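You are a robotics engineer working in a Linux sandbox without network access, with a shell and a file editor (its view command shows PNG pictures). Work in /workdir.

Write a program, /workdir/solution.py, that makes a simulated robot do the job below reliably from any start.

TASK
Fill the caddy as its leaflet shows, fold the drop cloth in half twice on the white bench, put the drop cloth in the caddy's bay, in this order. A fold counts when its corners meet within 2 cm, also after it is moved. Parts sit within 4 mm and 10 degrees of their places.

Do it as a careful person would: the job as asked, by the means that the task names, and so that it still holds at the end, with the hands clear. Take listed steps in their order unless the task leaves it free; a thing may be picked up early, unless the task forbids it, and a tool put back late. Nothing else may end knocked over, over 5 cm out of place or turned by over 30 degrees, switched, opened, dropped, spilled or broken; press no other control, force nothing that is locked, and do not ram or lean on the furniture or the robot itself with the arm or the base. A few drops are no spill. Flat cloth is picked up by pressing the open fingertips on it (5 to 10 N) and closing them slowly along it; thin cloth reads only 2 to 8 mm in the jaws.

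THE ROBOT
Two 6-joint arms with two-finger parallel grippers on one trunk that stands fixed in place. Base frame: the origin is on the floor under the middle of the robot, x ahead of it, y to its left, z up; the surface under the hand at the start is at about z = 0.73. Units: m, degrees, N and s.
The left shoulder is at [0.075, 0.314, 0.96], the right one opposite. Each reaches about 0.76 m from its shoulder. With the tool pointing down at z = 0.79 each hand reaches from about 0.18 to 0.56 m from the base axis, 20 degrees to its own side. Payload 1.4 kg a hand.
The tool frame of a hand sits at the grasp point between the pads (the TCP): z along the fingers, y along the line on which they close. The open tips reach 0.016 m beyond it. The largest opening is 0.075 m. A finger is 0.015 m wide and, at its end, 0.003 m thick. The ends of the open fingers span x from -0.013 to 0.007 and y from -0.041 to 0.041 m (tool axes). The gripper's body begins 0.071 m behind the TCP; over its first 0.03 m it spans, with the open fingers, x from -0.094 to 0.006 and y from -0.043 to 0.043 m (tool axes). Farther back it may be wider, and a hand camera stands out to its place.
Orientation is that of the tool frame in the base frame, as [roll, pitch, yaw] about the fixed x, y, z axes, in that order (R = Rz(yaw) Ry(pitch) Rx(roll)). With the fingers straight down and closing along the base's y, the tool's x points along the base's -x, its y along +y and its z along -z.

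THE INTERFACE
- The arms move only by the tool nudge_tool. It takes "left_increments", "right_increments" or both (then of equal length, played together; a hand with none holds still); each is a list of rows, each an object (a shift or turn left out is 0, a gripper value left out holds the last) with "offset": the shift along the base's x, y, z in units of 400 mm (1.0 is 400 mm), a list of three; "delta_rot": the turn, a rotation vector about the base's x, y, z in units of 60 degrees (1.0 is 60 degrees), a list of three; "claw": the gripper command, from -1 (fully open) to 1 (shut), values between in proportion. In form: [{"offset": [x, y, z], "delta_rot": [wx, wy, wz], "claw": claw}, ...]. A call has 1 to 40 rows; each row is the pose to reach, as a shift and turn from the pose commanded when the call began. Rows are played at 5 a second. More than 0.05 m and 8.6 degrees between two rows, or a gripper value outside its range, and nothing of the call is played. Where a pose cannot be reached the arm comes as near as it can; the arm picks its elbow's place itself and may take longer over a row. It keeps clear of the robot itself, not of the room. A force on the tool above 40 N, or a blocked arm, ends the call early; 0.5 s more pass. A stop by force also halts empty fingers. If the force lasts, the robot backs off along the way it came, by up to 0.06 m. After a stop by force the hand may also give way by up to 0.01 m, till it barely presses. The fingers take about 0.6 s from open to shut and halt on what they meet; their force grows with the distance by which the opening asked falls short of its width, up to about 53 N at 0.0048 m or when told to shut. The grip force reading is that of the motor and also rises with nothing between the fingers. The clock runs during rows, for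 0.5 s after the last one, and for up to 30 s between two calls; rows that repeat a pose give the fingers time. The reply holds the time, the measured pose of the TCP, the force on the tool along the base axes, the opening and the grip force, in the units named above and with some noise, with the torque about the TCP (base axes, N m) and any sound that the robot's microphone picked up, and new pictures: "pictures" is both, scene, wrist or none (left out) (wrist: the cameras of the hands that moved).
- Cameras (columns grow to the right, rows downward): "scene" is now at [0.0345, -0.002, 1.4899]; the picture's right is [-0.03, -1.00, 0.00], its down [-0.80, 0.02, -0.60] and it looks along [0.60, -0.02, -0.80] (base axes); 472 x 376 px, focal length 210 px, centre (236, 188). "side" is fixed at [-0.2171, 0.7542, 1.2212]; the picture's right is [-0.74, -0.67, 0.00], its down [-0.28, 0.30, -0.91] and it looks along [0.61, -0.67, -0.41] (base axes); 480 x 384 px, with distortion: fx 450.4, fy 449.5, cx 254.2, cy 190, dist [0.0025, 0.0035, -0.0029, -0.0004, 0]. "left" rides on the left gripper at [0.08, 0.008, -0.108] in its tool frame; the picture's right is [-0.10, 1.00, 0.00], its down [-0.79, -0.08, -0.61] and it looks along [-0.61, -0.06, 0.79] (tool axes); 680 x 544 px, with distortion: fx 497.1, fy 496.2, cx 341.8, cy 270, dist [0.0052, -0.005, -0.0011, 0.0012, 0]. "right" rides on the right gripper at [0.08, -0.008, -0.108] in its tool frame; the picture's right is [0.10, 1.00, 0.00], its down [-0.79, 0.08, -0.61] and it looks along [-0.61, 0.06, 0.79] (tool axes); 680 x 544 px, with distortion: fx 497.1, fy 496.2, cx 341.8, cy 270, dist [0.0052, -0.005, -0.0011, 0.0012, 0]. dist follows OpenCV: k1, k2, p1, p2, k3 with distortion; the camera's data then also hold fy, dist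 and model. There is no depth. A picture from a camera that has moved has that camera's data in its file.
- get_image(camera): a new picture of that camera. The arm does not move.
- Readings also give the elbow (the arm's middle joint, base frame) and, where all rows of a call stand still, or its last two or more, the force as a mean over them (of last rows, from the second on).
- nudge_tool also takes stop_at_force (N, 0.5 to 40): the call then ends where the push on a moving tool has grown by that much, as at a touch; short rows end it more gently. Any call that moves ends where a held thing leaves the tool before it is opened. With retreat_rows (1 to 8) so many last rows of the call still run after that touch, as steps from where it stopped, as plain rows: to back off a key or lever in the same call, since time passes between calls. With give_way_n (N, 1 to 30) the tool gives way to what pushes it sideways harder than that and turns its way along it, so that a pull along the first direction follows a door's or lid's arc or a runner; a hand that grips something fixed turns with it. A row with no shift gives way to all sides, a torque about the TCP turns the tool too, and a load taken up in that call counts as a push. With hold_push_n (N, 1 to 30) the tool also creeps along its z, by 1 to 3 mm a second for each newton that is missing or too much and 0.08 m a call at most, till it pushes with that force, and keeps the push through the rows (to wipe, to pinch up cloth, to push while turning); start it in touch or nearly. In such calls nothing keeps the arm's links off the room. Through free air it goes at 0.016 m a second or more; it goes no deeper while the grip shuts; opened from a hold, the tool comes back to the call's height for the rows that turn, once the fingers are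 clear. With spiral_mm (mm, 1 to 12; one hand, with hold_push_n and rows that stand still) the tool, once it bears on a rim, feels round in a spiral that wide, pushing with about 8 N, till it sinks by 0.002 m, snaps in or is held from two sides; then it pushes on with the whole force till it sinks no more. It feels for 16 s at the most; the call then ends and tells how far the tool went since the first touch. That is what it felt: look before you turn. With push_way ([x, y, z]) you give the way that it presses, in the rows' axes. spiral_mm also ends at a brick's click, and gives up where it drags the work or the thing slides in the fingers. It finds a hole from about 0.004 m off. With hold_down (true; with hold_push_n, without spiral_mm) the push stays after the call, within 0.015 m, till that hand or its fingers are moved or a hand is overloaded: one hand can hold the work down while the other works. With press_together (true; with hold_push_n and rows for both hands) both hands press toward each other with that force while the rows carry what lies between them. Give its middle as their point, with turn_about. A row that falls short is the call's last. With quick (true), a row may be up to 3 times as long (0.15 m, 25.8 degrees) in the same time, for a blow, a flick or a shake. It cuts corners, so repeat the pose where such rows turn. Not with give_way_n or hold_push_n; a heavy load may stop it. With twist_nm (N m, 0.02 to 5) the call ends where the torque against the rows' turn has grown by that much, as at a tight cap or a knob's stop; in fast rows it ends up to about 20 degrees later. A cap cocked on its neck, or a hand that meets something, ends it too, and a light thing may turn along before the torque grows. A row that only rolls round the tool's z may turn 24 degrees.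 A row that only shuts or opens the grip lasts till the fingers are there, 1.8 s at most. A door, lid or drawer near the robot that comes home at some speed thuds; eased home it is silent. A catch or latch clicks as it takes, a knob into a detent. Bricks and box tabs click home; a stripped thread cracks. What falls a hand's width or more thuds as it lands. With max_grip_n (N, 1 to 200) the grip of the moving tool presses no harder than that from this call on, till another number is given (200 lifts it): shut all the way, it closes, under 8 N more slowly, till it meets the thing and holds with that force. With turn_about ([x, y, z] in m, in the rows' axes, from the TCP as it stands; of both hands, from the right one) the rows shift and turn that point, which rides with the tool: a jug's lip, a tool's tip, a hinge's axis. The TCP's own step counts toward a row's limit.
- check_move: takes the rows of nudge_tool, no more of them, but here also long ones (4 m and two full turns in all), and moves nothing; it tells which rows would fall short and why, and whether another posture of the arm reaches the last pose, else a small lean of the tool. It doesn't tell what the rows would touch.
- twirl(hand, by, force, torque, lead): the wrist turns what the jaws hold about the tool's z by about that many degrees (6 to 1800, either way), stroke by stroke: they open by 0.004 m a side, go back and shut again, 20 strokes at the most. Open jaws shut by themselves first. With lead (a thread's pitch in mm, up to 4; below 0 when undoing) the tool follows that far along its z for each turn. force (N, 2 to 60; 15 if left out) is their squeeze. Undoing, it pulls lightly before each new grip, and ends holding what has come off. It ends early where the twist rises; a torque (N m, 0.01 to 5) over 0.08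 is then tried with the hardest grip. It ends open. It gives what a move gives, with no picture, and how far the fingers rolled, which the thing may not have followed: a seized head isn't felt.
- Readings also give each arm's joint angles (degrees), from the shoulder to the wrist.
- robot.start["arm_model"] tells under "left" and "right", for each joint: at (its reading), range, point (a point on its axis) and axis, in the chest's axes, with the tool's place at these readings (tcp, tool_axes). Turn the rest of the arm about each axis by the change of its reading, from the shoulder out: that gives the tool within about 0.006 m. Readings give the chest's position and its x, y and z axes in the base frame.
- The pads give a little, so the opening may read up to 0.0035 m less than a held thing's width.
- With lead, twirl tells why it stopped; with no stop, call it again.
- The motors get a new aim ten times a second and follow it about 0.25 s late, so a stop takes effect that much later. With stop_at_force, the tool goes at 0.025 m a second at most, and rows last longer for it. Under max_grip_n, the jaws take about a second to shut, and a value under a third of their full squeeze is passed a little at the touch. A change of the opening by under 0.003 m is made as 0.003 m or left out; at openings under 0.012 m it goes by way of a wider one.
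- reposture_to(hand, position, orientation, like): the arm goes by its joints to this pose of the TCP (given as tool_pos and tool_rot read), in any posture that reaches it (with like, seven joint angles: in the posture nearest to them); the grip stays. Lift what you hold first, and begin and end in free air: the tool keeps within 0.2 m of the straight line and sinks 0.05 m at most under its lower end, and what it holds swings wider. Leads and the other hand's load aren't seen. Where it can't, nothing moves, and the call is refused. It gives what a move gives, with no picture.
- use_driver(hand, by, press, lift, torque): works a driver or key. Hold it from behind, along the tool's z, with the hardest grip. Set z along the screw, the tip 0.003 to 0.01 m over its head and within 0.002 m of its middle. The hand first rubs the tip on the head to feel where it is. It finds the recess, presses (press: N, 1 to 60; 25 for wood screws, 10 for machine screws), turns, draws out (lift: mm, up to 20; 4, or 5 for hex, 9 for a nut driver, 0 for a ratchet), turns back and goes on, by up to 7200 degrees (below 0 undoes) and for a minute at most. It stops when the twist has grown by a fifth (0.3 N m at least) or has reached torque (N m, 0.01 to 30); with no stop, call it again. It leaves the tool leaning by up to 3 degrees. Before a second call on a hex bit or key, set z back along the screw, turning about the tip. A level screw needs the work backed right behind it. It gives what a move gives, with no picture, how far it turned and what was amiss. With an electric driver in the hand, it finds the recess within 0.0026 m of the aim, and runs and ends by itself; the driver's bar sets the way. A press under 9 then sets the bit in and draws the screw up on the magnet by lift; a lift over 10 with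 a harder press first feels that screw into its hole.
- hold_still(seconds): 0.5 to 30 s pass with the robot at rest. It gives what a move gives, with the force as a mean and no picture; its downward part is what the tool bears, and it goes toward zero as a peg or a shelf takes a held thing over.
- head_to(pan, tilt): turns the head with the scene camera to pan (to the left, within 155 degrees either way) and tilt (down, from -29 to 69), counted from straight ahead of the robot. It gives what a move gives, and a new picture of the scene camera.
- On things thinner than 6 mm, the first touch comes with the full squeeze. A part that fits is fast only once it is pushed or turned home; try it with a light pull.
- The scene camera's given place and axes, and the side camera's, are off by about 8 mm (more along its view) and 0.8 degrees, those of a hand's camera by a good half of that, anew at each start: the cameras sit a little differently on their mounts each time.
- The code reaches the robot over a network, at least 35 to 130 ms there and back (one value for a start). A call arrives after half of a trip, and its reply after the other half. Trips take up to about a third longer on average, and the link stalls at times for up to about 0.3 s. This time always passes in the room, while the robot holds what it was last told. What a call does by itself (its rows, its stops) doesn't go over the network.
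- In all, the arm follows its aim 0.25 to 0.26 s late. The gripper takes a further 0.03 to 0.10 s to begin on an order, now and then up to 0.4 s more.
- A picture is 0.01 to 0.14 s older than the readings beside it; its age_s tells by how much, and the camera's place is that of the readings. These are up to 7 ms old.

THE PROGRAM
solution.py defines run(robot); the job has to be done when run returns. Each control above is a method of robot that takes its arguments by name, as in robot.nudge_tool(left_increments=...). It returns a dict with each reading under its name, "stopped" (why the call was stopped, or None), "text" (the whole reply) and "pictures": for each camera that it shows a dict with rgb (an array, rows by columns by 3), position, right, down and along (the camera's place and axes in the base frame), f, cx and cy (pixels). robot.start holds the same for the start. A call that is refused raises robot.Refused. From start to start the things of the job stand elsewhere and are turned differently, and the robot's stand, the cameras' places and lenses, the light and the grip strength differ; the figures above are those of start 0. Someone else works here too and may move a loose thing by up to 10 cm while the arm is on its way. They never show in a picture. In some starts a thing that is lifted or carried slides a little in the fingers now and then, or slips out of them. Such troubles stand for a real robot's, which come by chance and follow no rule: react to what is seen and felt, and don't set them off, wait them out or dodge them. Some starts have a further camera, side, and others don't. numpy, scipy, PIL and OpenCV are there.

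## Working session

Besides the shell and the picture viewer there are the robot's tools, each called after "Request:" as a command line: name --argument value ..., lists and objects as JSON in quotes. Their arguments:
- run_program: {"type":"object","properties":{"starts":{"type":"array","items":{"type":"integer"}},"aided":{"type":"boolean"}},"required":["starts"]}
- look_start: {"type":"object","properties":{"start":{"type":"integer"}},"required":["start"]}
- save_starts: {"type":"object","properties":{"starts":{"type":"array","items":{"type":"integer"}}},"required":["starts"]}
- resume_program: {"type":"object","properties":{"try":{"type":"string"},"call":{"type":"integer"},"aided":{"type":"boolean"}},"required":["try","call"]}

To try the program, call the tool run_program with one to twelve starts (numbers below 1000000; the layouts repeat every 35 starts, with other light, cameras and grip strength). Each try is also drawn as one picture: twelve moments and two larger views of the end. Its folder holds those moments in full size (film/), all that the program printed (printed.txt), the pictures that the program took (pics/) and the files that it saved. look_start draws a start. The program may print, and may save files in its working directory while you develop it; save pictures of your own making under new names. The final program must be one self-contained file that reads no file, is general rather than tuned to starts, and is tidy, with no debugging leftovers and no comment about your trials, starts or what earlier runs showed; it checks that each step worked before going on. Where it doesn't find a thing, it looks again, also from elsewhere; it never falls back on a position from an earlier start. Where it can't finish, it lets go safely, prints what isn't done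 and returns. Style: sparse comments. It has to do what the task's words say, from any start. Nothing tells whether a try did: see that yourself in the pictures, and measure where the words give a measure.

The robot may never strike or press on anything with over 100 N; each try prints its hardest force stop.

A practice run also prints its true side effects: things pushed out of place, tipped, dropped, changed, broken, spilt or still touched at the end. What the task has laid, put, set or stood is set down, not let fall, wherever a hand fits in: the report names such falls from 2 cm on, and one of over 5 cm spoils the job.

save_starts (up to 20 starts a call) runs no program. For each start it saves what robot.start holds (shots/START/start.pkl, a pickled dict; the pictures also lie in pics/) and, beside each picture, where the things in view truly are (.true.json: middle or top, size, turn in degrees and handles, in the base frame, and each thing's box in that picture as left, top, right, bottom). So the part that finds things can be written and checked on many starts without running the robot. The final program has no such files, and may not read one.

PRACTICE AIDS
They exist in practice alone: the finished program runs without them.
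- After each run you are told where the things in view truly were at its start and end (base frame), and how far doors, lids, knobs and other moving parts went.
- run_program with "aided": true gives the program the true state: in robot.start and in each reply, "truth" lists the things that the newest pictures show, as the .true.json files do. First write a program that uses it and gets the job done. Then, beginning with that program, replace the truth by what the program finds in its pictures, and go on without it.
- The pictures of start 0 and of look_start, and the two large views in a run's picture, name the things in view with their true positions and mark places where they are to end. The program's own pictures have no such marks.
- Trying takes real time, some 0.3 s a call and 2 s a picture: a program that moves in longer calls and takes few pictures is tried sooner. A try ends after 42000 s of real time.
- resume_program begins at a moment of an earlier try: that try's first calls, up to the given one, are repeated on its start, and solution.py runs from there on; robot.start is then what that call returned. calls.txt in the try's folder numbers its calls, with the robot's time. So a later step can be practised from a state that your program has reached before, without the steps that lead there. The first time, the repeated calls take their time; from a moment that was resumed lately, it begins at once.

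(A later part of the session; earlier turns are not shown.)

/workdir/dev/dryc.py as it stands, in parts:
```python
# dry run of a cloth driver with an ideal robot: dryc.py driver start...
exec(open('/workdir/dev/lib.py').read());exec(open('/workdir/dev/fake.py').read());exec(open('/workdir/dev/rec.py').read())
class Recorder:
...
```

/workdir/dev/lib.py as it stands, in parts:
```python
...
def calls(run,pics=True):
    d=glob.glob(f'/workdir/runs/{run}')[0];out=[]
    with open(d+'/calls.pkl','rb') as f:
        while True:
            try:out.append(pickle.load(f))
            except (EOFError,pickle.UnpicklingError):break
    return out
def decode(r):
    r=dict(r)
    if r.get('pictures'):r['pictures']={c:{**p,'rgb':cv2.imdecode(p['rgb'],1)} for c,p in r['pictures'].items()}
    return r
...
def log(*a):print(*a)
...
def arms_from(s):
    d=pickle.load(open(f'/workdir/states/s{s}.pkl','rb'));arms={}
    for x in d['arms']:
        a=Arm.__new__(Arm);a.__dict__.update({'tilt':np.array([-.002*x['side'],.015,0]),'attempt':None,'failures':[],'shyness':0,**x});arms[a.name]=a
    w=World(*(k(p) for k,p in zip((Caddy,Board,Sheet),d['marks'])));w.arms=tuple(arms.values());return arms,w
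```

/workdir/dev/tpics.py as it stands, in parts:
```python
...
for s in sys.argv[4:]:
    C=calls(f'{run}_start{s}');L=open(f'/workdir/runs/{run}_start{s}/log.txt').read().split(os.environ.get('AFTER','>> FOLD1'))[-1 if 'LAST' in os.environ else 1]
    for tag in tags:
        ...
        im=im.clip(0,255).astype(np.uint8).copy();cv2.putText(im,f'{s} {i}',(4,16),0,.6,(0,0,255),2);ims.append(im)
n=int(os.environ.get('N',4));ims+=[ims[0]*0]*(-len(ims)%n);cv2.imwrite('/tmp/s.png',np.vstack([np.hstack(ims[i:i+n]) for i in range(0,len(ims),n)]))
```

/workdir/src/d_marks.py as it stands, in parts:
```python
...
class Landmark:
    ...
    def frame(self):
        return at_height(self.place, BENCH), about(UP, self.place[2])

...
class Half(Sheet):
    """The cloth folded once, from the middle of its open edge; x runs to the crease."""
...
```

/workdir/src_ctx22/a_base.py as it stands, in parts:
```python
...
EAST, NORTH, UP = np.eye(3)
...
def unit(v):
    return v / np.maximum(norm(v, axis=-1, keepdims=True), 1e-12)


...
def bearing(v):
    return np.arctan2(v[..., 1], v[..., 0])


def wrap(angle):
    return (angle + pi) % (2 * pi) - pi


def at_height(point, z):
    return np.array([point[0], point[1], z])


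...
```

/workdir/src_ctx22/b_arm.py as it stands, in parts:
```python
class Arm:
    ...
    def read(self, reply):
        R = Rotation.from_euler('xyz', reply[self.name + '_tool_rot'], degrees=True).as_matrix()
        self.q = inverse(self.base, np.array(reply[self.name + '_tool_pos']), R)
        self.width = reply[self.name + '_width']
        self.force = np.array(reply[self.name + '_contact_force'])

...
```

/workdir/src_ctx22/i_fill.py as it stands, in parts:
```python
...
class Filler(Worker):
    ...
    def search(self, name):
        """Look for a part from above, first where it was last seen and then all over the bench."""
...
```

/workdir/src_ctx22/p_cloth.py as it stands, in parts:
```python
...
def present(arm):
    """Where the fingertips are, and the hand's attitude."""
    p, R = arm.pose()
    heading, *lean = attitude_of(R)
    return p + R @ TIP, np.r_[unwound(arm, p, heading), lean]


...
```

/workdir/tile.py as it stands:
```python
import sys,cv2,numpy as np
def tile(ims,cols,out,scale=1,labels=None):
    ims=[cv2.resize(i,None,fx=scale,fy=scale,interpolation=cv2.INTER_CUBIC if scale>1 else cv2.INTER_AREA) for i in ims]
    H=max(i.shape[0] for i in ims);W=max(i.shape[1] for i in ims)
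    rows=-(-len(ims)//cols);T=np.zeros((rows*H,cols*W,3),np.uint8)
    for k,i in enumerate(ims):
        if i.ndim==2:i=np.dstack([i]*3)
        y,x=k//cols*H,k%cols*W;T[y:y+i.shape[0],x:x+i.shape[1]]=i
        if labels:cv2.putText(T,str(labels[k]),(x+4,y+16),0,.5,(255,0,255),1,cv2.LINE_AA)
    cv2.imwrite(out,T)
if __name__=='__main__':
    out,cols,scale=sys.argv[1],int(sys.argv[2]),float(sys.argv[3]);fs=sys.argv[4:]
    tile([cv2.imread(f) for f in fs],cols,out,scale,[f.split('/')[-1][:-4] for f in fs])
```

```bash
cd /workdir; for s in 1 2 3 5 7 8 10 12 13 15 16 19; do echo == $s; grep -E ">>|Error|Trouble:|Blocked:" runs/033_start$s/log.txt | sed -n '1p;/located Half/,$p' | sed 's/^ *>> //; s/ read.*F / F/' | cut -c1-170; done
```

```text
== 1
{'lean': 14, 'lead': 0}
53 t90 located Half [ 0.3602  0.0754 -0.9497] share 0.86 [[2.4,1.1],[3.8,-2.0],[7.7,-3.5],[6.8,0.4]] 
61 t108 set r seen [-3.4,1.5,2.0] F10 w 43.2
66 t114 set r seen [0.8,-1.2,3.3] F11 w 43.2
73 t121 set r seen [0.4,2.1,2.7] F12 w 43.2
80 t129 set r seen [-1.0,1.2,2.4] F11 w 43.2
85 t134 set l seen [1.8,-1.3,1.2] F12 w 40.6
91 t141 set l seen [-1.4,-0.7,1.3] F12 w 40.6
94 t148 pinched w [2.9,1.9] moved [[-3,-18],[1,17],[-1,17],[-3,-18]]
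97 t157 carried 3 w [2.9,1.9] 25 [[10,8,1],[-11,-4,8],[-6,-5,-3],[7,2,-4]] z 12
101 t169 carried 12 w [2.9,1.9] 30 [[-1,15,-2],[-8,9,3],[2,-15,1],[7,-9,-2]] z 1
107 t179 bench  w [35.8,24.0] 30 [[-1,15,-2],[-8,9,3],[2,-15,1],[7,-9,-2]] z 1
113 t186 again  w [3.2,24.0] 29 [[-1,15,-2],[-8,9,3],[2,-14,1],[7,-9,-2]] z 1
116 t191 located Quarter [ 0.3352 -0.0369 -0.1358] share 0.65 [[7.6,10.0],[1.5,3.1],[14.8,-19.3],[18.9,-12.6]] 30
124 t216 corners 0 w [3.2,4.8] 33 [[24,15,-11],[23,-4,-24],[39,-14,-15],[35,-12,-9]]
131 t235 carried 3 w [24.3,4.8] 33 [[2,14,4],[6,-1,17],[-2,-14,-5],[-6,1,-14]] z 287
134 t247 carried 11 w [24.3,4.8] 34 [[15,-6,-1],[-2,-5,17],[-15,7,-1],[3,4,-15]] z 11
137 t256 BAY 26 [[-63,82,7],[-69,84,13],[-83,64,8],[-77,63,7]]
139 t259 located Quarter [ 0.5218 -0.306   3.6568] share 0.65 [[9.1,7.7],[5.3,2.9],[18.3,-16.9],[22.1,-12.2]] 26
== 2
{'lean': 22, 'lead': 0}
48 t85 located Half [ 0.3609  0.0803 -0.9793] share 0.85 [[4.0,2.5],[7.0,-1.2],[12.5,-3.7],[6.8,-0.5]] 
56 t102 set r seen [-4.1,0.1,2.7] F11 w 43.1
61 t108 set l seen [-0.2,-1.5,2.5] F13 w 40.9
68 t115 set l seen [0.3,-1.3,2.5] F11 w 40.9
75 t123 set l seen [-4.5,-1.2,2.7] F11 w 40.9
78 t133 pinched w [2.2,6.2] moved [[-2,-20],[1,14],[1,4],[1,-3]]
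81 t139 carried 3 w [2.2,5.9] 185 [[-20,50,7],[-28,36,6],[-49,-101,-5],[96,14,-7]] z 1
<run_path>.Trouble: the cloth has slipped from the fingers
== 3
{'lean': 14, 'lead': 0.016}
44 t86 located Half [ 0.3717  0.0793 -0.9724] share 0.90 [[7.4,-0.5],[6.3,-0.9],[9.9,-4.6],[9.3,-3.0]] 
52 t102 set r seen [-6.9,1.8,1.7] F12 w 43.2
59 t110 set r seen [0.8,1.1,2.1] F10 w 43.2
64 t116 set l seen [-2.4,-1.3,1.4] F11 w 41.1
71 t124 set l seen [2.5,-0.6,1.9] F13 w 39.8
72 t127 led w [39.8,25.0] moved [[5,0],[4,1],[3,1],[3,2]]
77 t138 pinched w [2.9,2.9] moved [[-11,-17],[-9,36],[-5,22],[-8,-17]]
80 t148 carried 3 w [2.9,2.9] 25 [[10,5,-2],[-9,-4,10],[-5,-3,-2],[4,2,-5]] z 16
84 t160 carried 12 w [2.6,2.9] 24 [[0,2,-5],[-3,13,7],[1,-10,3],[1,-4,-4]] z 1
90 t169 bench  w [35.6,23.9] 23 [[1,2,-5],[-3,12,4],[1,-10,3],[1,-4,-4]] z 1
96 t180 again  w [4.7,23.9] 23 [[1,2,-4],[-3,12,4],[1,-10,4],[1,-4,-3]] z 1
99 t186 located Quarter [ 0.3368  0.017  -0.2541] share 0.73 [[5.8,-5.7],[-0.6,3.0],[9.7,-17.1],[8.2,-11.3]] 23
107 t206 corners 0 w [3.4,2.1] 101 [[40,3,-31],[-5,-67,26],[-1,-46,-48],[41,-12,-29]]
114 t215 corners 0.008 w [3.4,2.1] 126 [[47,-4,-45],[-21,-66,41],[-39,-60,5],[48,-19,-46]]
120 t227 corners 0.016 w [3.4,3.9] 129 [[52,2,-50],[-21,-50,43],[-36,-47,17],[53,-8,-51]]
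127 t245 carried 3 w [23.7,3.9] 136 [[-57,-11,28],[52,27,-44],[58,7,-10],[-53,-22,25]] z 250
130 t259 carried 11 w [23.7,4.2] 135 [[-61,-23,-6],[51,42,2],[40,46,-3],[-30,-66,6]] z 32
133 t263 BAY 141 [[-67,125,7],[22,20,39],[17,25,39],[-99,87,25]]
135 t268 located Quarter [ 0.3095 -0.396   0.205 ] share 0.70 [[-14.4,40.2],[114.6,88.1],[108.6,84.2],[11.0,-3.2]] 141
== 5
{'lean': 22, 'lead': 0.016}
58 t95 located Half [ 0.362   0.1276 -0.9663] share 0.92 [[2.0,0.2],[5.4,-2.4],[10.7,-3.7],[7.4,-2.5]] 
64 t111 set r seen [-5.6,4.1,2.3] F12 w 43.2
69 t117 set r seen [-0.1,-1.5,2.5] F12 w 43.2
76 t125 set r seen [0.5,-0.9,2.0] F11 w 43.2
81 t130 set l seen [-0.1,-0.3,2.0] F10 w 40.9
82 t132 led w [40.9,25.7] moved [[7,1],[7,1],[5,0],[5,2]]
87 t142 pinched w [3.0,1.7] moved [[-7,-20],[-6,15],[-8,15],[-7,-18]]
90 t148 carried 3 w [3.0,1.7] 28 [[10,6,1],[-14,-5,10],[2,-5,-6],[2,3,-3]] z 13
94 t159 carried 12 w [2.6,1.7] 21 [[7,10,-2],[-9,6,3],[-4,-8,1],[6,-8,-2]] z 1
100 t169 bench  w [35.6,23.8] 22 [[7,10,-2],[-10,6,3],[-4,-8,0],[6,-8,-2]] z 1
106 t176 again  w [3.3,23.8] 23 [[7,9,-2],[-10,6,3],[-5,-7,0],[7,-9,-2]] z 1
109 t181 located Quarter [ 0.3465 -0.0191 -0.3438] share 0.70 [[17.4,9.9],[2.0,2.5],[10.9,-8.2],[22.9,-6.2]] 23
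117 t205 corners 0 w [3.3,5.0] 26 [[25,17,-9],[28,0,-29],[38,-2,-23],[35,-6,-12]]
124 t225 carried 3 w [24.4,5.0] 25 [[2,14,-4],[3,-6,11],[-4,-7,2],[-2,-1,-10]] z 296
127 t238 carried 11 w [24.4,5.0] 26 [[2,7,-13],[8,0,11],[-4,-3,7],[-6,-4,-6]] z 34
130 t241 BAY 23 [[67,-82,7],[67,-97,13],[79,-88,11],[76,-77,9]]
132 t243 located Quarter [ 0.4642 -0.2946  4.7447] share 0.99 [[15.1,-8.4],[0.3,-3.8],[5.7,-18.0],[17.7,-17.6]] 23
== 7
{'lean': 14, 'lead': 0}
35 t78 located Half [ 0.3405  0.0787 -0.8758] share 0.88 [[1.6,2.1],[3.1,-1.2],[6.1,-2.3],[7.4,1.3]] 
43 t95 set r seen [-3.3,-1.9,1.9] F11 w 43.2
50 t102 set r seen [-2.3,0.9,1.8] F12 w 43.2
55 t108 set l seen [7.6,0.2,2.0] F11 w 40.6
62 t115 set l seen [-3.4,-0.3,1.5] F12 w 40.6
65 t120 pinched w [2.9,1.9] moved [[-3,-21],[1,14],[-1,14],[-3,-17]]
68 t126 carried 3 w [2.9,1.9] 36 [[14,11,1],[-15,-11,7],[-6,-5,-3],[6,5,-3]] z 17
72 t136 carried 12 w [2.9,1.9] 29 [[2,19,-1],[-4,-1,3],[-1,-11,1],[2,-7,-1]] z 1
78 t144 bench  w [35.5,24.0] 30 [[3,20,-1],[-3,-2,3],[-2,-11,1],[2,-7,-1]] z 1
84 t155 again  w [3.5,24.0] 27 [[3,16,-2],[-4,4,2],[-2,-10,1],[3,-10,-1]] z 1
87 t160 located Quarter [ 0.3373  0.016  -0.3707] share 0.76 [[4.2,13.1],[2.2,-0.6],[8.4,-13.3],[13.0,-11.4]] 27
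95 t180 corners 0 w [3.5,4.5] 24 [[36,8,-14],[32,-7,-27],[45,-11,-23],[42,-10,-19]]
102 t198 carried 3 w [23.7,4.5] 27 [[3,14,1],[7,-8,11],[-4,-9,-2],[-6,4,-10]] z 284
105 t211 carried 11 w [23.7,4.5] 30 [[-5,4,-10],[2,12,14],[-1,-7,2],[3,-9,-7]] z 23
108 t215 BAY 20 [[73,-74,7],[73,-82,13],[86,-72,12],[86,-67,10]]
110 t219 located Quarter [ 0.3843 -0.3716  6.4724] share 0.82 [[9.7,-5.1],[3.0,-2.9],[9.4,-18.2],[14.3,-19.1]] 20
== 8
{'lean': 22, 'lead': 0}
42 t86 located Half [ 0.352   0.1101 -0.9141] share 0.88 [[2.4,2.1],[5.1,-1.9],[11.7,-3.2],[11.9,-0.2]] 
49 t102 set r seen [-3.2,2.5,2.0] F12 w 43.2
56 t110 set r seen [-4.5,1.2,1.7] F13 w 43.0
63 t118 set r seen [0.8,0.3,2.2] F12 w 43.0
68 t124 set l seen [4.3,-0.8,2.4] F12 w 39.8
71 t130 pinched w [2.8,3.5] moved [[3,-20],[-1,17],[-4,17],[-1,-17]]
74 t135 carried 3 w [2.8,3.2] 34 [[14,15,2],[-14,-4,8],[-3,-6,-5],[3,-4,-5]] z 12
78 t146 carried 12 w [2.3,3.2] 22 [[-2,14,-1],[-6,-2,3],[3,-8,0],[6,-4,-1]] z 1
84 t154 bench  w [36.1,24.4] 25 [[-2,16,-1],[-6,-3,3],[3,-8,0],[6,-4,-1]] z 1
90 t172 again  w [3.5,24.4] 20 [[-1,13,-1],[-5,0,3],[1,-6,1],[6,-6,-1]] z 1
93 t178 located Quarter [ 0.3289 -0.0396 -0.1538] share 0.96 [[4.5,17.7],[2.6,4.2],[10.4,-0.6],[14.4,-0.0]] 20
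101 t200 corners 0 w [3.5,4.6] 21 [[30,11,-28],[33,-5,-34],[43,-5,-28],[42,2,-20]]
108 t220 carried 3 w [23.7,4.6] 22 [[3,13,6],[3,-5,5],[-2,-6,-2],[-3,-1,-10]] z 310
111 t233 carried 11 w [23.7,4.8] 19 [[-11,5,-6],[1,5,6],[4,-3,3],[5,-6,-5]] z 47
114 t237 BAY 16 [[69,-85,7],[72,-84,12],[80,-77,11],[80,-73,8]]
116 t242 located Quarter [ 0.3943 -0.3456  6.4918] share 0.90 [[3.0,-1.8],[3.4,-4.9],[7.6,-14.0],[11.3,-15.8]] 16
== 10
{'lean': 14, 'lead': 0.016}
48 t95 located Half [ 0.3347  0.1236 -0.8563] share 0.84 [[26.1,-25.6],[3.8,0.1],[6.8,-2.6],[23.3,-27.2]] 
54 t110 set r seen [-0.7,-1.4,2.9] F12 w 43.3
61 t117 set r seen [-2.5,-4.1,2.6] F14 w 43.3
68 t124 set r seen [-2.3,-0.6,2.1] F10 w 43.3
73 t130 set l seen [-0.3,-0.7,2.2] F11 w 40.7
74 t132 led w [40.7,27.0] moved [[0,0],[8,1],[7,0],[1,1]]
81 t140 pinched w [3.0,1.9] moved [[-22,-1],[-7,15],[-9,14],[-20,0]]
84 t146 carried 3 w [3.0,1.9] 35 [[6,16,3],[-8,-13,3],[-8,-15,-3],[10,13,-4]] z 14
88 t157 carried 12 w [3.0,1.9] 30 [[-4,17,-2],[3,-3,3],[4,-13,1],[-3,-1,-2]] z 1
94 t165 bench  w [35.7,23.9] 32 [[-4,18,-2],[3,-3,3],[4,-14,1],[-4,-1,-2]] z 1
100 t172 again  w [3.4,23.9] 28 [[-3,15,-2],[2,1,3],[3,-12,2],[-3,-4,-2]] z 1
103 t177 located Quarter [ 0.3352 -0.042  -0.2101] share 0.71 [[-7.3,28.0],[0.5,15.3],[4.1,2.8],[-3.4,9.4]] 28
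111 t200 corners 0 w [3.4,4.6] 20 [[13,5,-39],[21,-1,-34],[31,3,-29],[29,9,-31]]
118 t219 carried 3 w [23.9,4.6] 22 [[10,5,6],[2,-4,1],[-6,-5,-7],[-6,3,-2]] z 325
121 t232 carried 11 w [23.9,5.3] 21 [[-6,9,1],[2,5,3],[6,-7,-1],[-2,-7,-2]] z 50
124 t236 BAY 20 [[57,-92,7],[60,-82,13],[70,-77,11],[70,-82,7]]
126 t240 located Quarter [ 0.3865 -0.3273  6.624 ] share 0.88 [[-2.9,11.7],[5.5,5.5],[7.1,-4.7],[2.1,-3.9]] 20
== 12
{'lean': 22, 'lead': 0.016}
70 t106 located Half [ 0.3538  0.0787 -0.9289] share 0.88 [[2.5,1.5],[4.7,-0.5],[8.5,-2.1],[8.5,-0.4]] 
77 t125 set r seen [-3.3,0.0,1.9] F12 w 43.2
82 t130 set l seen [1.5,0.8,2.8] F12 w 40.8
83 t132 led w [40.8,26.8] moved [[6,1],[9,0],[7,0],[6,1]]
88 t143 pinched w [3.0,2.4] moved [[-7,-18],[-6,18],[-6,18],[-9,-17]]
91 t150 carried 3 w [2.8,2.4] 32 [[11,10,0],[-15,-7,6],[-6,-6,-4],[10,3,-3]] z 12
95 t162 carried 12 w [2.8,2.4] 14 [[4,7,-3],[-7,3,3],[-2,-6,1],[4,-4,-1]] z 1
101 t173 bench  w [36.2,24.4] 15 [[4,8,-3],[-7,2,3],[-2,-6,1],[4,-4,-1]] z 1
107 t185 again  w [3.4,24.4] 15 [[4,8,-3],[-7,2,3],[-2,-6,1],[4,-4,-1]] z 1
110 t190 located Quarter [ 0.3369 -0.0483 -0.1725] share 0.75 [[13.3,8.8],[3.4,1.9],[9.7,-5.1],[15.4,-3.1]] 15
118 t211 corners 0 w [3.2,4.2] 30 [[19,18,-20],[27,-7,-32],[34,-6,-30],[34,2,-19]]
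125 t228 carried 3 w [23.8,4.2] 22 [[0,12,-3],[3,-7,8],[0,-8,2],[-3,3,-6]] z 315
128 t241 carried 11 w [23.8,4.4] 23 [[-7,2,-11],[1,5,10],[6,-3,7],[0,-4,-7]] z 35
131 t244 BAY 13 [[70,-83,7],[66,-94,13],[76,-88,12],[73,-83,9]]
133 t249 located Quarter [ 0.4285 -0.4023  6.4151] share 0.89 [[8.0,-6.3],[-1.3,-0.1],[2.4,-10.6],[7.7,-9.3]] 13
== 13
{'lean': 14, 'lead': 0}
45 t88 located Half [ 0.351   0.1977 -0.9201] share 0.93 [[2.8,1.8],[4.2,-1.3],[10.2,-3.3],[8.0,0.3]] 
53 t105 set r seen [-5.7,0.8,2.3] F13 w 43.2
60 t112 set r seen [0.2,-2.8,2.2] F14 w 43.0
66 t118 set r seen [1.0,-0.3,1.8] F12 w 43.2
71 t124 set l seen [-0.4,1.2,1.8] F8 w 41.0
78 t131 set l seen [1.3,-2.0,1.6] F10 w 39.8
84 t138 set l seen [-1.9,0.7,1.8] F11 w 40.0
87 t148 pinched w [3.0,3.0] moved [[-2,-20],[5,14],[1,16],[-4,-18]]
90 t155 carried 3 w [3.0,3.0] 27 [[6,9,4],[-16,-7,8],[4,-2,-6],[7,0,-5]] z 16
94 t166 carried 12 w [3.0,3.0] 21 [[-2,11,-1],[-8,5,4],[3,-10,0],[7,-7,-1]] z 1
100 t174 bench  w [36.0,24.0] 21 [[-1,11,-1],[-8,4,4],[3,-9,0],[7,-6,-1]] z 1
106 t180 again  w [3.0,24.0] 22 [[-2,11,-1],[-8,4,4],[3,-10,0],[7,-6,-1]] z 1
109 t185 located Quarter [ 0.3417  0.0481 -0.1279] share 0.76 [[6.7,8.5],[1.7,0.8],[14.4,-11.7],[17.9,-7.2]] 22
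116 t205 corners 0 w [2.7,4.7] 22 [[42,8,-15],[38,-6,-27],[47,-12,-19],[44,-8,-14]]
123 t223 carried 3 w [23.8,4.7] 20 [[-1,8,2],[2,-4,11],[-2,-5,-4],[0,0,-8]] z 285
127 t240 carried 11 w [23.8,5.0] 28 [[-2,-12,-3],[-10,10,12],[6,3,-2],[5,-1,-8]] z 32
130 t243 BAY 16 [[-81,84,7],[-84,82,13],[-89,70,8],[-88,71,7]]
132 t248 located Quarter [ 0.5821 -0.4041  1.7081] share 0.59 [[5.7,19.5],[7.2,16.3],[19.7,11.5],[18.8,12.7]] 16
== 15
{'lean': 22, 'lead': 0}
50 t88 located Half [ 0.3559  0.0773 -0.9415] share 0.84 [[2.5,1.2],[5.7,-2.8],[8.7,-3.8],[6.4,-0.3]] 
56 t103 set r seen [-6.0,4.1,1.9] F12 w 43.3
61 t110 set r seen [-1.3,-1.5,1.9] F11 w 43.3
68 t118 set r seen [0.9,-0.6,1.8] F13 w 43.3
73 t123 set l seen [9.3,-2.4,2.8] F11 w 41.0
80 t131 set l seen [-7.9,1.0,2.1] F13 w 41.0
86 t138 set l seen [-4.5,1.9,2.8] F11 w 41.0
93 t146 set l seen [0.1,0.3,2.9] F11 w 41.0
96 t152 pinched w [3.0,3.0] moved [[0,-17],[-2,18],[-4,18],[-2,-16]]
99 t156 carried 3 w [3.0,3.0] 32 [[8,9,1],[-16,-11,4],[3,-1,-4],[5,3,-3]] z 14
103 t167 carried 12 w [2.7,3.0] 15 [[-1,9,-1],[-1,-5,4],[2,-5,0],[1,1,-1]] z 1
109 t176 bench  w [35.7,24.3] 15 [[-1,9,-1],[-1,-5,4],[2,-5,0],[1,1,-1]] z 1
115 t183 again  w [3.0,24.3] 15 [[-2,9,-1],[0,-5,4],[1,-5,0],[1,0,-1]] z 1
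118 t188 located Quarter [ 0.3393 -0.0151 -0.1103] share 0.87 [[-0.6,19.5],[2.1,5.7],[3.1,5.8],[3.6,9.9]] 15
126 t209 corners 0 w [3.0,4.6] 22 [[31,14,-24],[33,-8,-25],[39,-2,-23],[39,2,-19]]
133 t228 carried 3 w [23.9,4.6] 14 [[0,7,2],[3,-7,1],[-1,-2,-1],[-1,3,-3]] z 314
136 t240 carried 11 w [23.9,4.6] 21 [[0,11,-5],[3,-4,9],[-2,-4,2],[-1,-2,-4]] z 24
139 t244 BAY 8 [[-79,80,7],[-80,79,13],[-83,75,9],[-82,74,7]]
141 t247 located Quarter [ 0.3356 -0.2376 -1.044 ] share 0.55 [[25.8,-60.2],[26.6,-60.6],[30.0,-64.9],[30.5,-64.0]] 8
== 16
{'lean': 14, 'lead': 0.016}
34 t74 located Half [ 0.3456  0.0557 -0.8844] share 0.90 [[1.2,2.7],[2.4,-0.9],[5.7,-4.8],[4.5,-1.2]] 
42 t92 set r seen [-2.6,1.8,2.1] F9 w 43.3
49 t100 set r seen [0.7,1.9,2.6] F12 w 43.3
56 t109 set r seen [0.9,-2.9,2.7] F11 w 43.1
62 t116 set r seen [0.3,-0.4,2.5] F11 w 43.1
67 t122 set l seen [0.9,0.7,2.1] F11 w 41.0
68 t124 led w [41.0,27.2] moved [[6,-1],[7,1],[7,1],[4,0]]
73 t130 pinched w [2.1,2.0] moved [[-5,-17],[-2,15],[3,4],[-2,-9]]
76 t136 carried 3 w [2.1,2.0] 159 [[-15,35,8],[-32,19,7],[-36,-79,-7],[84,25,-9]] z 1
80 t149 carried 12 w [2.1,2.0] 159 [[-47,15,-3],[-56,6,0],[49,-90,7],[55,68,-3]] z 1
86 t158 bench  w [35.8,23.9] 160 [[-48,14,-3],[-56,5,0],[48,-89,7],[55,70,-3]] z 1
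92 t166 again  w [0.0,23.9] 159 [[-48,15,-3],[-56,6,0],[48,-89,7],[55,69,-3]] z 1
95 t171 located Quarter [ 0.3455 -0.0262  0.0348] share 0.67 [[7.7,-9.7],[-0.5,-18.5],[100.3,-116.8],[112.9,41.0]] 159
102 t190 corners 0 w [0.0,0.0] 159 [[46,-13,-21],[49,-20,-28],[15,-156,-3],[-28,-24,72]]
109 t198 corners 0.008 w [0.0,0.0] 159 [[43,-8,-25],[48,-26,-31],[14,-154,-6],[-34,-21,66]]
115 t206 corners 0.016 w [0.0,0.0] 159 [[52,-10,-33],[52,-32,-36],[20,-156,-15],[-26,-23,59]]
<run_path>.Trouble: the fingers do not get all corners of the cloth
== 19
{'lean': 22, 'lead': 0.016}
49 t88 located Half [ 0.3591  0.0813 -0.9473] share 0.93 [[2.3,2.4],[5.6,-1.3],[7.5,-3.8],[6.1,0.9]] 
57 t106 set r seen [-5.0,8.0,2.1] F13 w 43.2
64 t114 set r seen [-0.1,-1.4,2.5] F12 w 43.2
71 t122 set r seen [-0.3,0.2,2.2] F12 w 43.2
74 t126 set l seen [11.0,-1.4,2.8] F11 w 40.0
81 t134 set l seen [-11.4,-1.9,2.7] F12 w 40.0
86 t140 set l seen [3.9,0.8,3.3] F11 w 40.0
87 t142 led w [40.0,27.3] moved [[10,0],[5,2],[4,2],[9,0]]
92 t153 pinched w [2.2,2.4] moved [[-7,-18],[-5,15],[0,5],[2,-5]]
95 t159 carried 3 w [2.2,2.4] 162 [[-21,33,8],[-19,25,7],[-46,-75,-7],[87,17,-9]] z 1
99 t169 carried 12 w [2.2,2.7] 161 [[-42,3,-2],[-45,-2,0],[9,-73,6],[78,72,-2]] z 1
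105 t179 bench  w [36.2,23.8] 162 [[-42,2,-2],[-45,-2,0],[8,-73,5],[79,73,-2]] z 1
111 t186 again  w [2.4,23.8] 162 [[-41,2,-2],[-45,-3,0],[9,-72,5],[78,73,-2]] z 1
114 t191 located Quarter [ 0.3368 -0.0351 -0.2041] share 0.73 [[3.0,11.1],[0.2,5.4],[66.9,-51.7],[105.3,105.2]] 162
122 t215 corners 0 w [1.9,2.4] 162 [[33,2,-17],[31,-3,-20],[22,-84,-4],[-59,24,86]]
128 t222 corners 0.008 w [1.9,2.4] 163 [[37,2,-20],[34,-7,-21],[30,-79,-13],[-57,22,81]]
134 t234 corners 0.016 w [1.9,2.4] 164 [[42,12,-19],[38,-8,-22],[38,-75,-17],[-52,24,76]]
<run_path>.Trouble: the fingers do not get all corners of the cloth
```

```bash
cd /workdir
cat > /tmp/t2.py <<'E'
exec(open('/workdir/dev/lib.py').read())
import re
ims=[]
for run,S in (('032',[1,3,7,10,13,15,19]),('033',[1,3,5,7,8,10,12,13,15])):
  for s in S:
    C=calls(f'{run}_start{s}');L=open(f'/workdir/runs/{run}_start{s}/log.txt').read();arms,w=arms_from(s)
    L2=L.split('located Half')[1];half=Half(np.array(re.search(r'located Half \[(.*?)\]',L).group(1).split(),float))
    n0=int(re.search(r'>> (\d+) t\d+ pinched',L2).group(1));m=re.search(r'>> (\d+) t\d+ carried 3 .*? (\[\[.*\]\])',L2);n1=int(m.group(1));hang=np.array(eval(m.group(2)))@half.frame[1]
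    m=re.search(r'>> (\d+) t\d+ carried 12 .*? (\d+) (\[\[.*\]\])',L2);n2=int(m.group(1));laid=np.array(eval(m.group(3)))
    def st(n):
        for a in arms.values(): a.read(C[n][2])
        (pl,al),(pr,ar)=present(arms['left']),present(arms['right']);u=unit(at_height(pr-pl,0));v=np.cross(UP,u)
        return 'd%.0f dz%.0f L(%.0f %.0f %.0f) R(%.0f %.0f %.0f)'%(1000*norm(pl-pr),1000*(pl-pr)[2],*np.degrees([wrap(al[0]-bearing(u)),al[1:]@u[:2],al[1:]@v[:2],wrap(ar[0]-bearing(-u)),-ar[1:]@u[:2],ar[1:]@v[:2]]))
    print(run,s,st(n0),'|',st(n1),'|',st(n2-1),'| y',hang[:,1].round().astype(int),'z',hang[:,2].round().astype(int),'laid',laid[:,1],m.group(2))
    if run=='033':
        r=C[n1+1][2]['pictures'];c=next(iter(r))
        if c=='side': im=cv2.imdecode(r[c]['rgb'],1)[...,::-1].copy();im=cv2.resize(im[60:300,120:420],None,fx=2,fy=2,interpolation=cv2.INTER_CUBIC);cv2.putText(im,f'{s}',(4,16),0,.6,(0,0,255),2);ims.append(im)
ims+=[ims[0]*0]*(-len(ims)%3);cv2.imwrite('/tmp/s.png',np.vstack([np.hstack(ims[i:i+3]) for i in range(0,len(ims),3)]))
E
OMP_NUM_THREADS=1 python /tmp/t2.py | tr -s ' '
```

```text
032 1 d168 dz5 L(1 26 1) R(1 25 -1) | d168 dz-4 L(3 28 -1) R(-6 26 4) | d161 dz3 L(8 28 -10) R(-33 0 6) | y [ 9 -7 -5 4] z [-4 13 -4 -5] laid [ 7 9 -9 -7] 19
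032 3 d167 dz2 L(1 25 0) R(0 25 -0) | d168 dz-2 L(1 27 -1) R(-5 22 7) | d161 dz2 L(1 28 -6) R(-28 10 13) | y [ 8 -7 -9 6] z [-2 11 -3 -4] laid [ 3 9 -7 -6] 19
032 7 d165 dz-3 L(-1 25 -1) R(-1 25 1) | d164 dz-1 L(-1 27 -4) R(-7 24 7) | d160 dz1 L(4 21 -17) R(-32 11 16) | y [ 15 -17 -3 6] z [-1 9 -4 -3] laid [ 8 3 -7 -4] 18
032 10 d168 dz0 L(-2 26 -1) R(-2 25 1) | d166 dz-0 L(-1 26 -2) R(-5 24 5) | d160 dz-1 L(2 24 -4) R(-30 6 12) | y [ 8 -7 -7 6] z [-2 7 -3 -3] laid [ 4 6 -6 -5] 14
032 13 d163 dz4 L(0 25 0) R(-1 25 0) | d163 dz-2 L(0 27 0) R(-1 21 9) | d159 dz5 L(-1 28 -3) R(-28 2 16) | y [10 -7 -8 5] z [-2 12 -6 -5] laid [ 1 8 -8 -2] 16
032 15 d167 dz-1 L(1 25 1) R(1 25 -1) | d169 dz2 L(3 26 -2) R(-2 25 5) | d162 dz2 L(5 23 -7) R(-30 15 19) | y [ 17 -13 -8 3] z [ 0 4 -1 -2] laid [10 -3 -4 -3] 15
032 19 d174 dz0 L(1 25 1) R(1 25 -1) | d174 dz-0 L(1 25 1) R(-2 22 7) | d169 dz-0 L(2 23 2) R(-24 5 9) | y [ 12 -24 4 8] z [ 0 3 -1 -2] laid [10 -3 -4 -3] 14
033 1 d156 dz-5 L(0 14 0) R(0 28 0) | d155 dz-3 L(1 19 1) R(-8 29 5) | d149 dz6 L(8 32 -13) R(-34 2 8) | y [ 13 -11 -8 7] z [ 1 8 -3 -4] laid [ 15 9 -15 -9] 30
033 3 d155 dz-6 L(0 15 0) R(0 28 0) | d155 dz-2 L(2 10 0) R(-7 34 8) | d146 dz4 L(9 27 -17) R(-30 15 13) | y [ 11 -10 -6 4] z [-2 10 -2 -5] laid [ 2 13 -10 -4] 24
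033 5 d157 dz1 L(1 23 1) R(1 28 -1) | d158 dz-0 L(2 28 -1) R(-1 25 7) | d153 dz3 L(5 26 -6) R(-32 16 18) | y [ 12 -14 -1 3] z [ 1 10 -6 -3] laid [10 6 -8 -8] 21
033 7 d159 dz1 L(-1 15 0) R(-1 28 0) | d160 dz-1 L(5 9 1) R(-3 31 9) | d155 dz1 L(1 20 -2) R(-36 16 22) | y [ 18 -19 -8 8] z [ 1 7 -3 -3] laid [ 19 -1 -11 -7] 29
033 8 d158 dz3 L(1 23 0) R(1 28 -1) | d155 dz-3 L(0 26 -1) R(-10 23 9) | d150 dz9 L(1 30 -12) R(-36 6 7) | y [ 20 -14 -6 0] z [ 2 8 -5 -5] laid [14 -2 -8 -4] 22
033 10 d156 dz-1 L(-1 14 -0) R(-1 28 0) | d154 dz-6 L(-2 18 -1) R(-5 28 7) | d148 dz8 L(-3 27 -6) R(-29 10 10) | y [ 15 -15 -16 16] z [ 3 3 -3 -4] laid [ 17 -3 -13 -1] 30
033 12 d149 dz6 L(-0 23 0) R(-0 28 -0) | d149 dz-2 L(7 24 -4) R(-7 29 8) | d141 dz3 L(18 32 -13) R(-41 -1 23) | y [ 15 -16 -8 10] z [ 0 6 -4 -3] laid [ 7 3 -6 -4] 14
033 13 d160 dz-8 L(-2 14 -1) R(-2 28 2) | d160 dz-1 L(-2 19 -1) R(-5 23 11) | d152 dz7 L(-2 25 -10) R(-30 9 18) | y [ 10 -17 2 6] z [ 4 8 -6 -5] laid [ 11 5 -10 -7] 21
033 15 d158 dz-2 L(1 23 0) R(1 28 -0) | d158 dz-0 L(1 25 -1) R(-5 28 8) | d151 dz3 L(2 26 -4) R(-30 13 17) | y [ 12 -19 2 6] z [ 1 4 -4 -3] laid [ 9 -5 -5 1] 15
```

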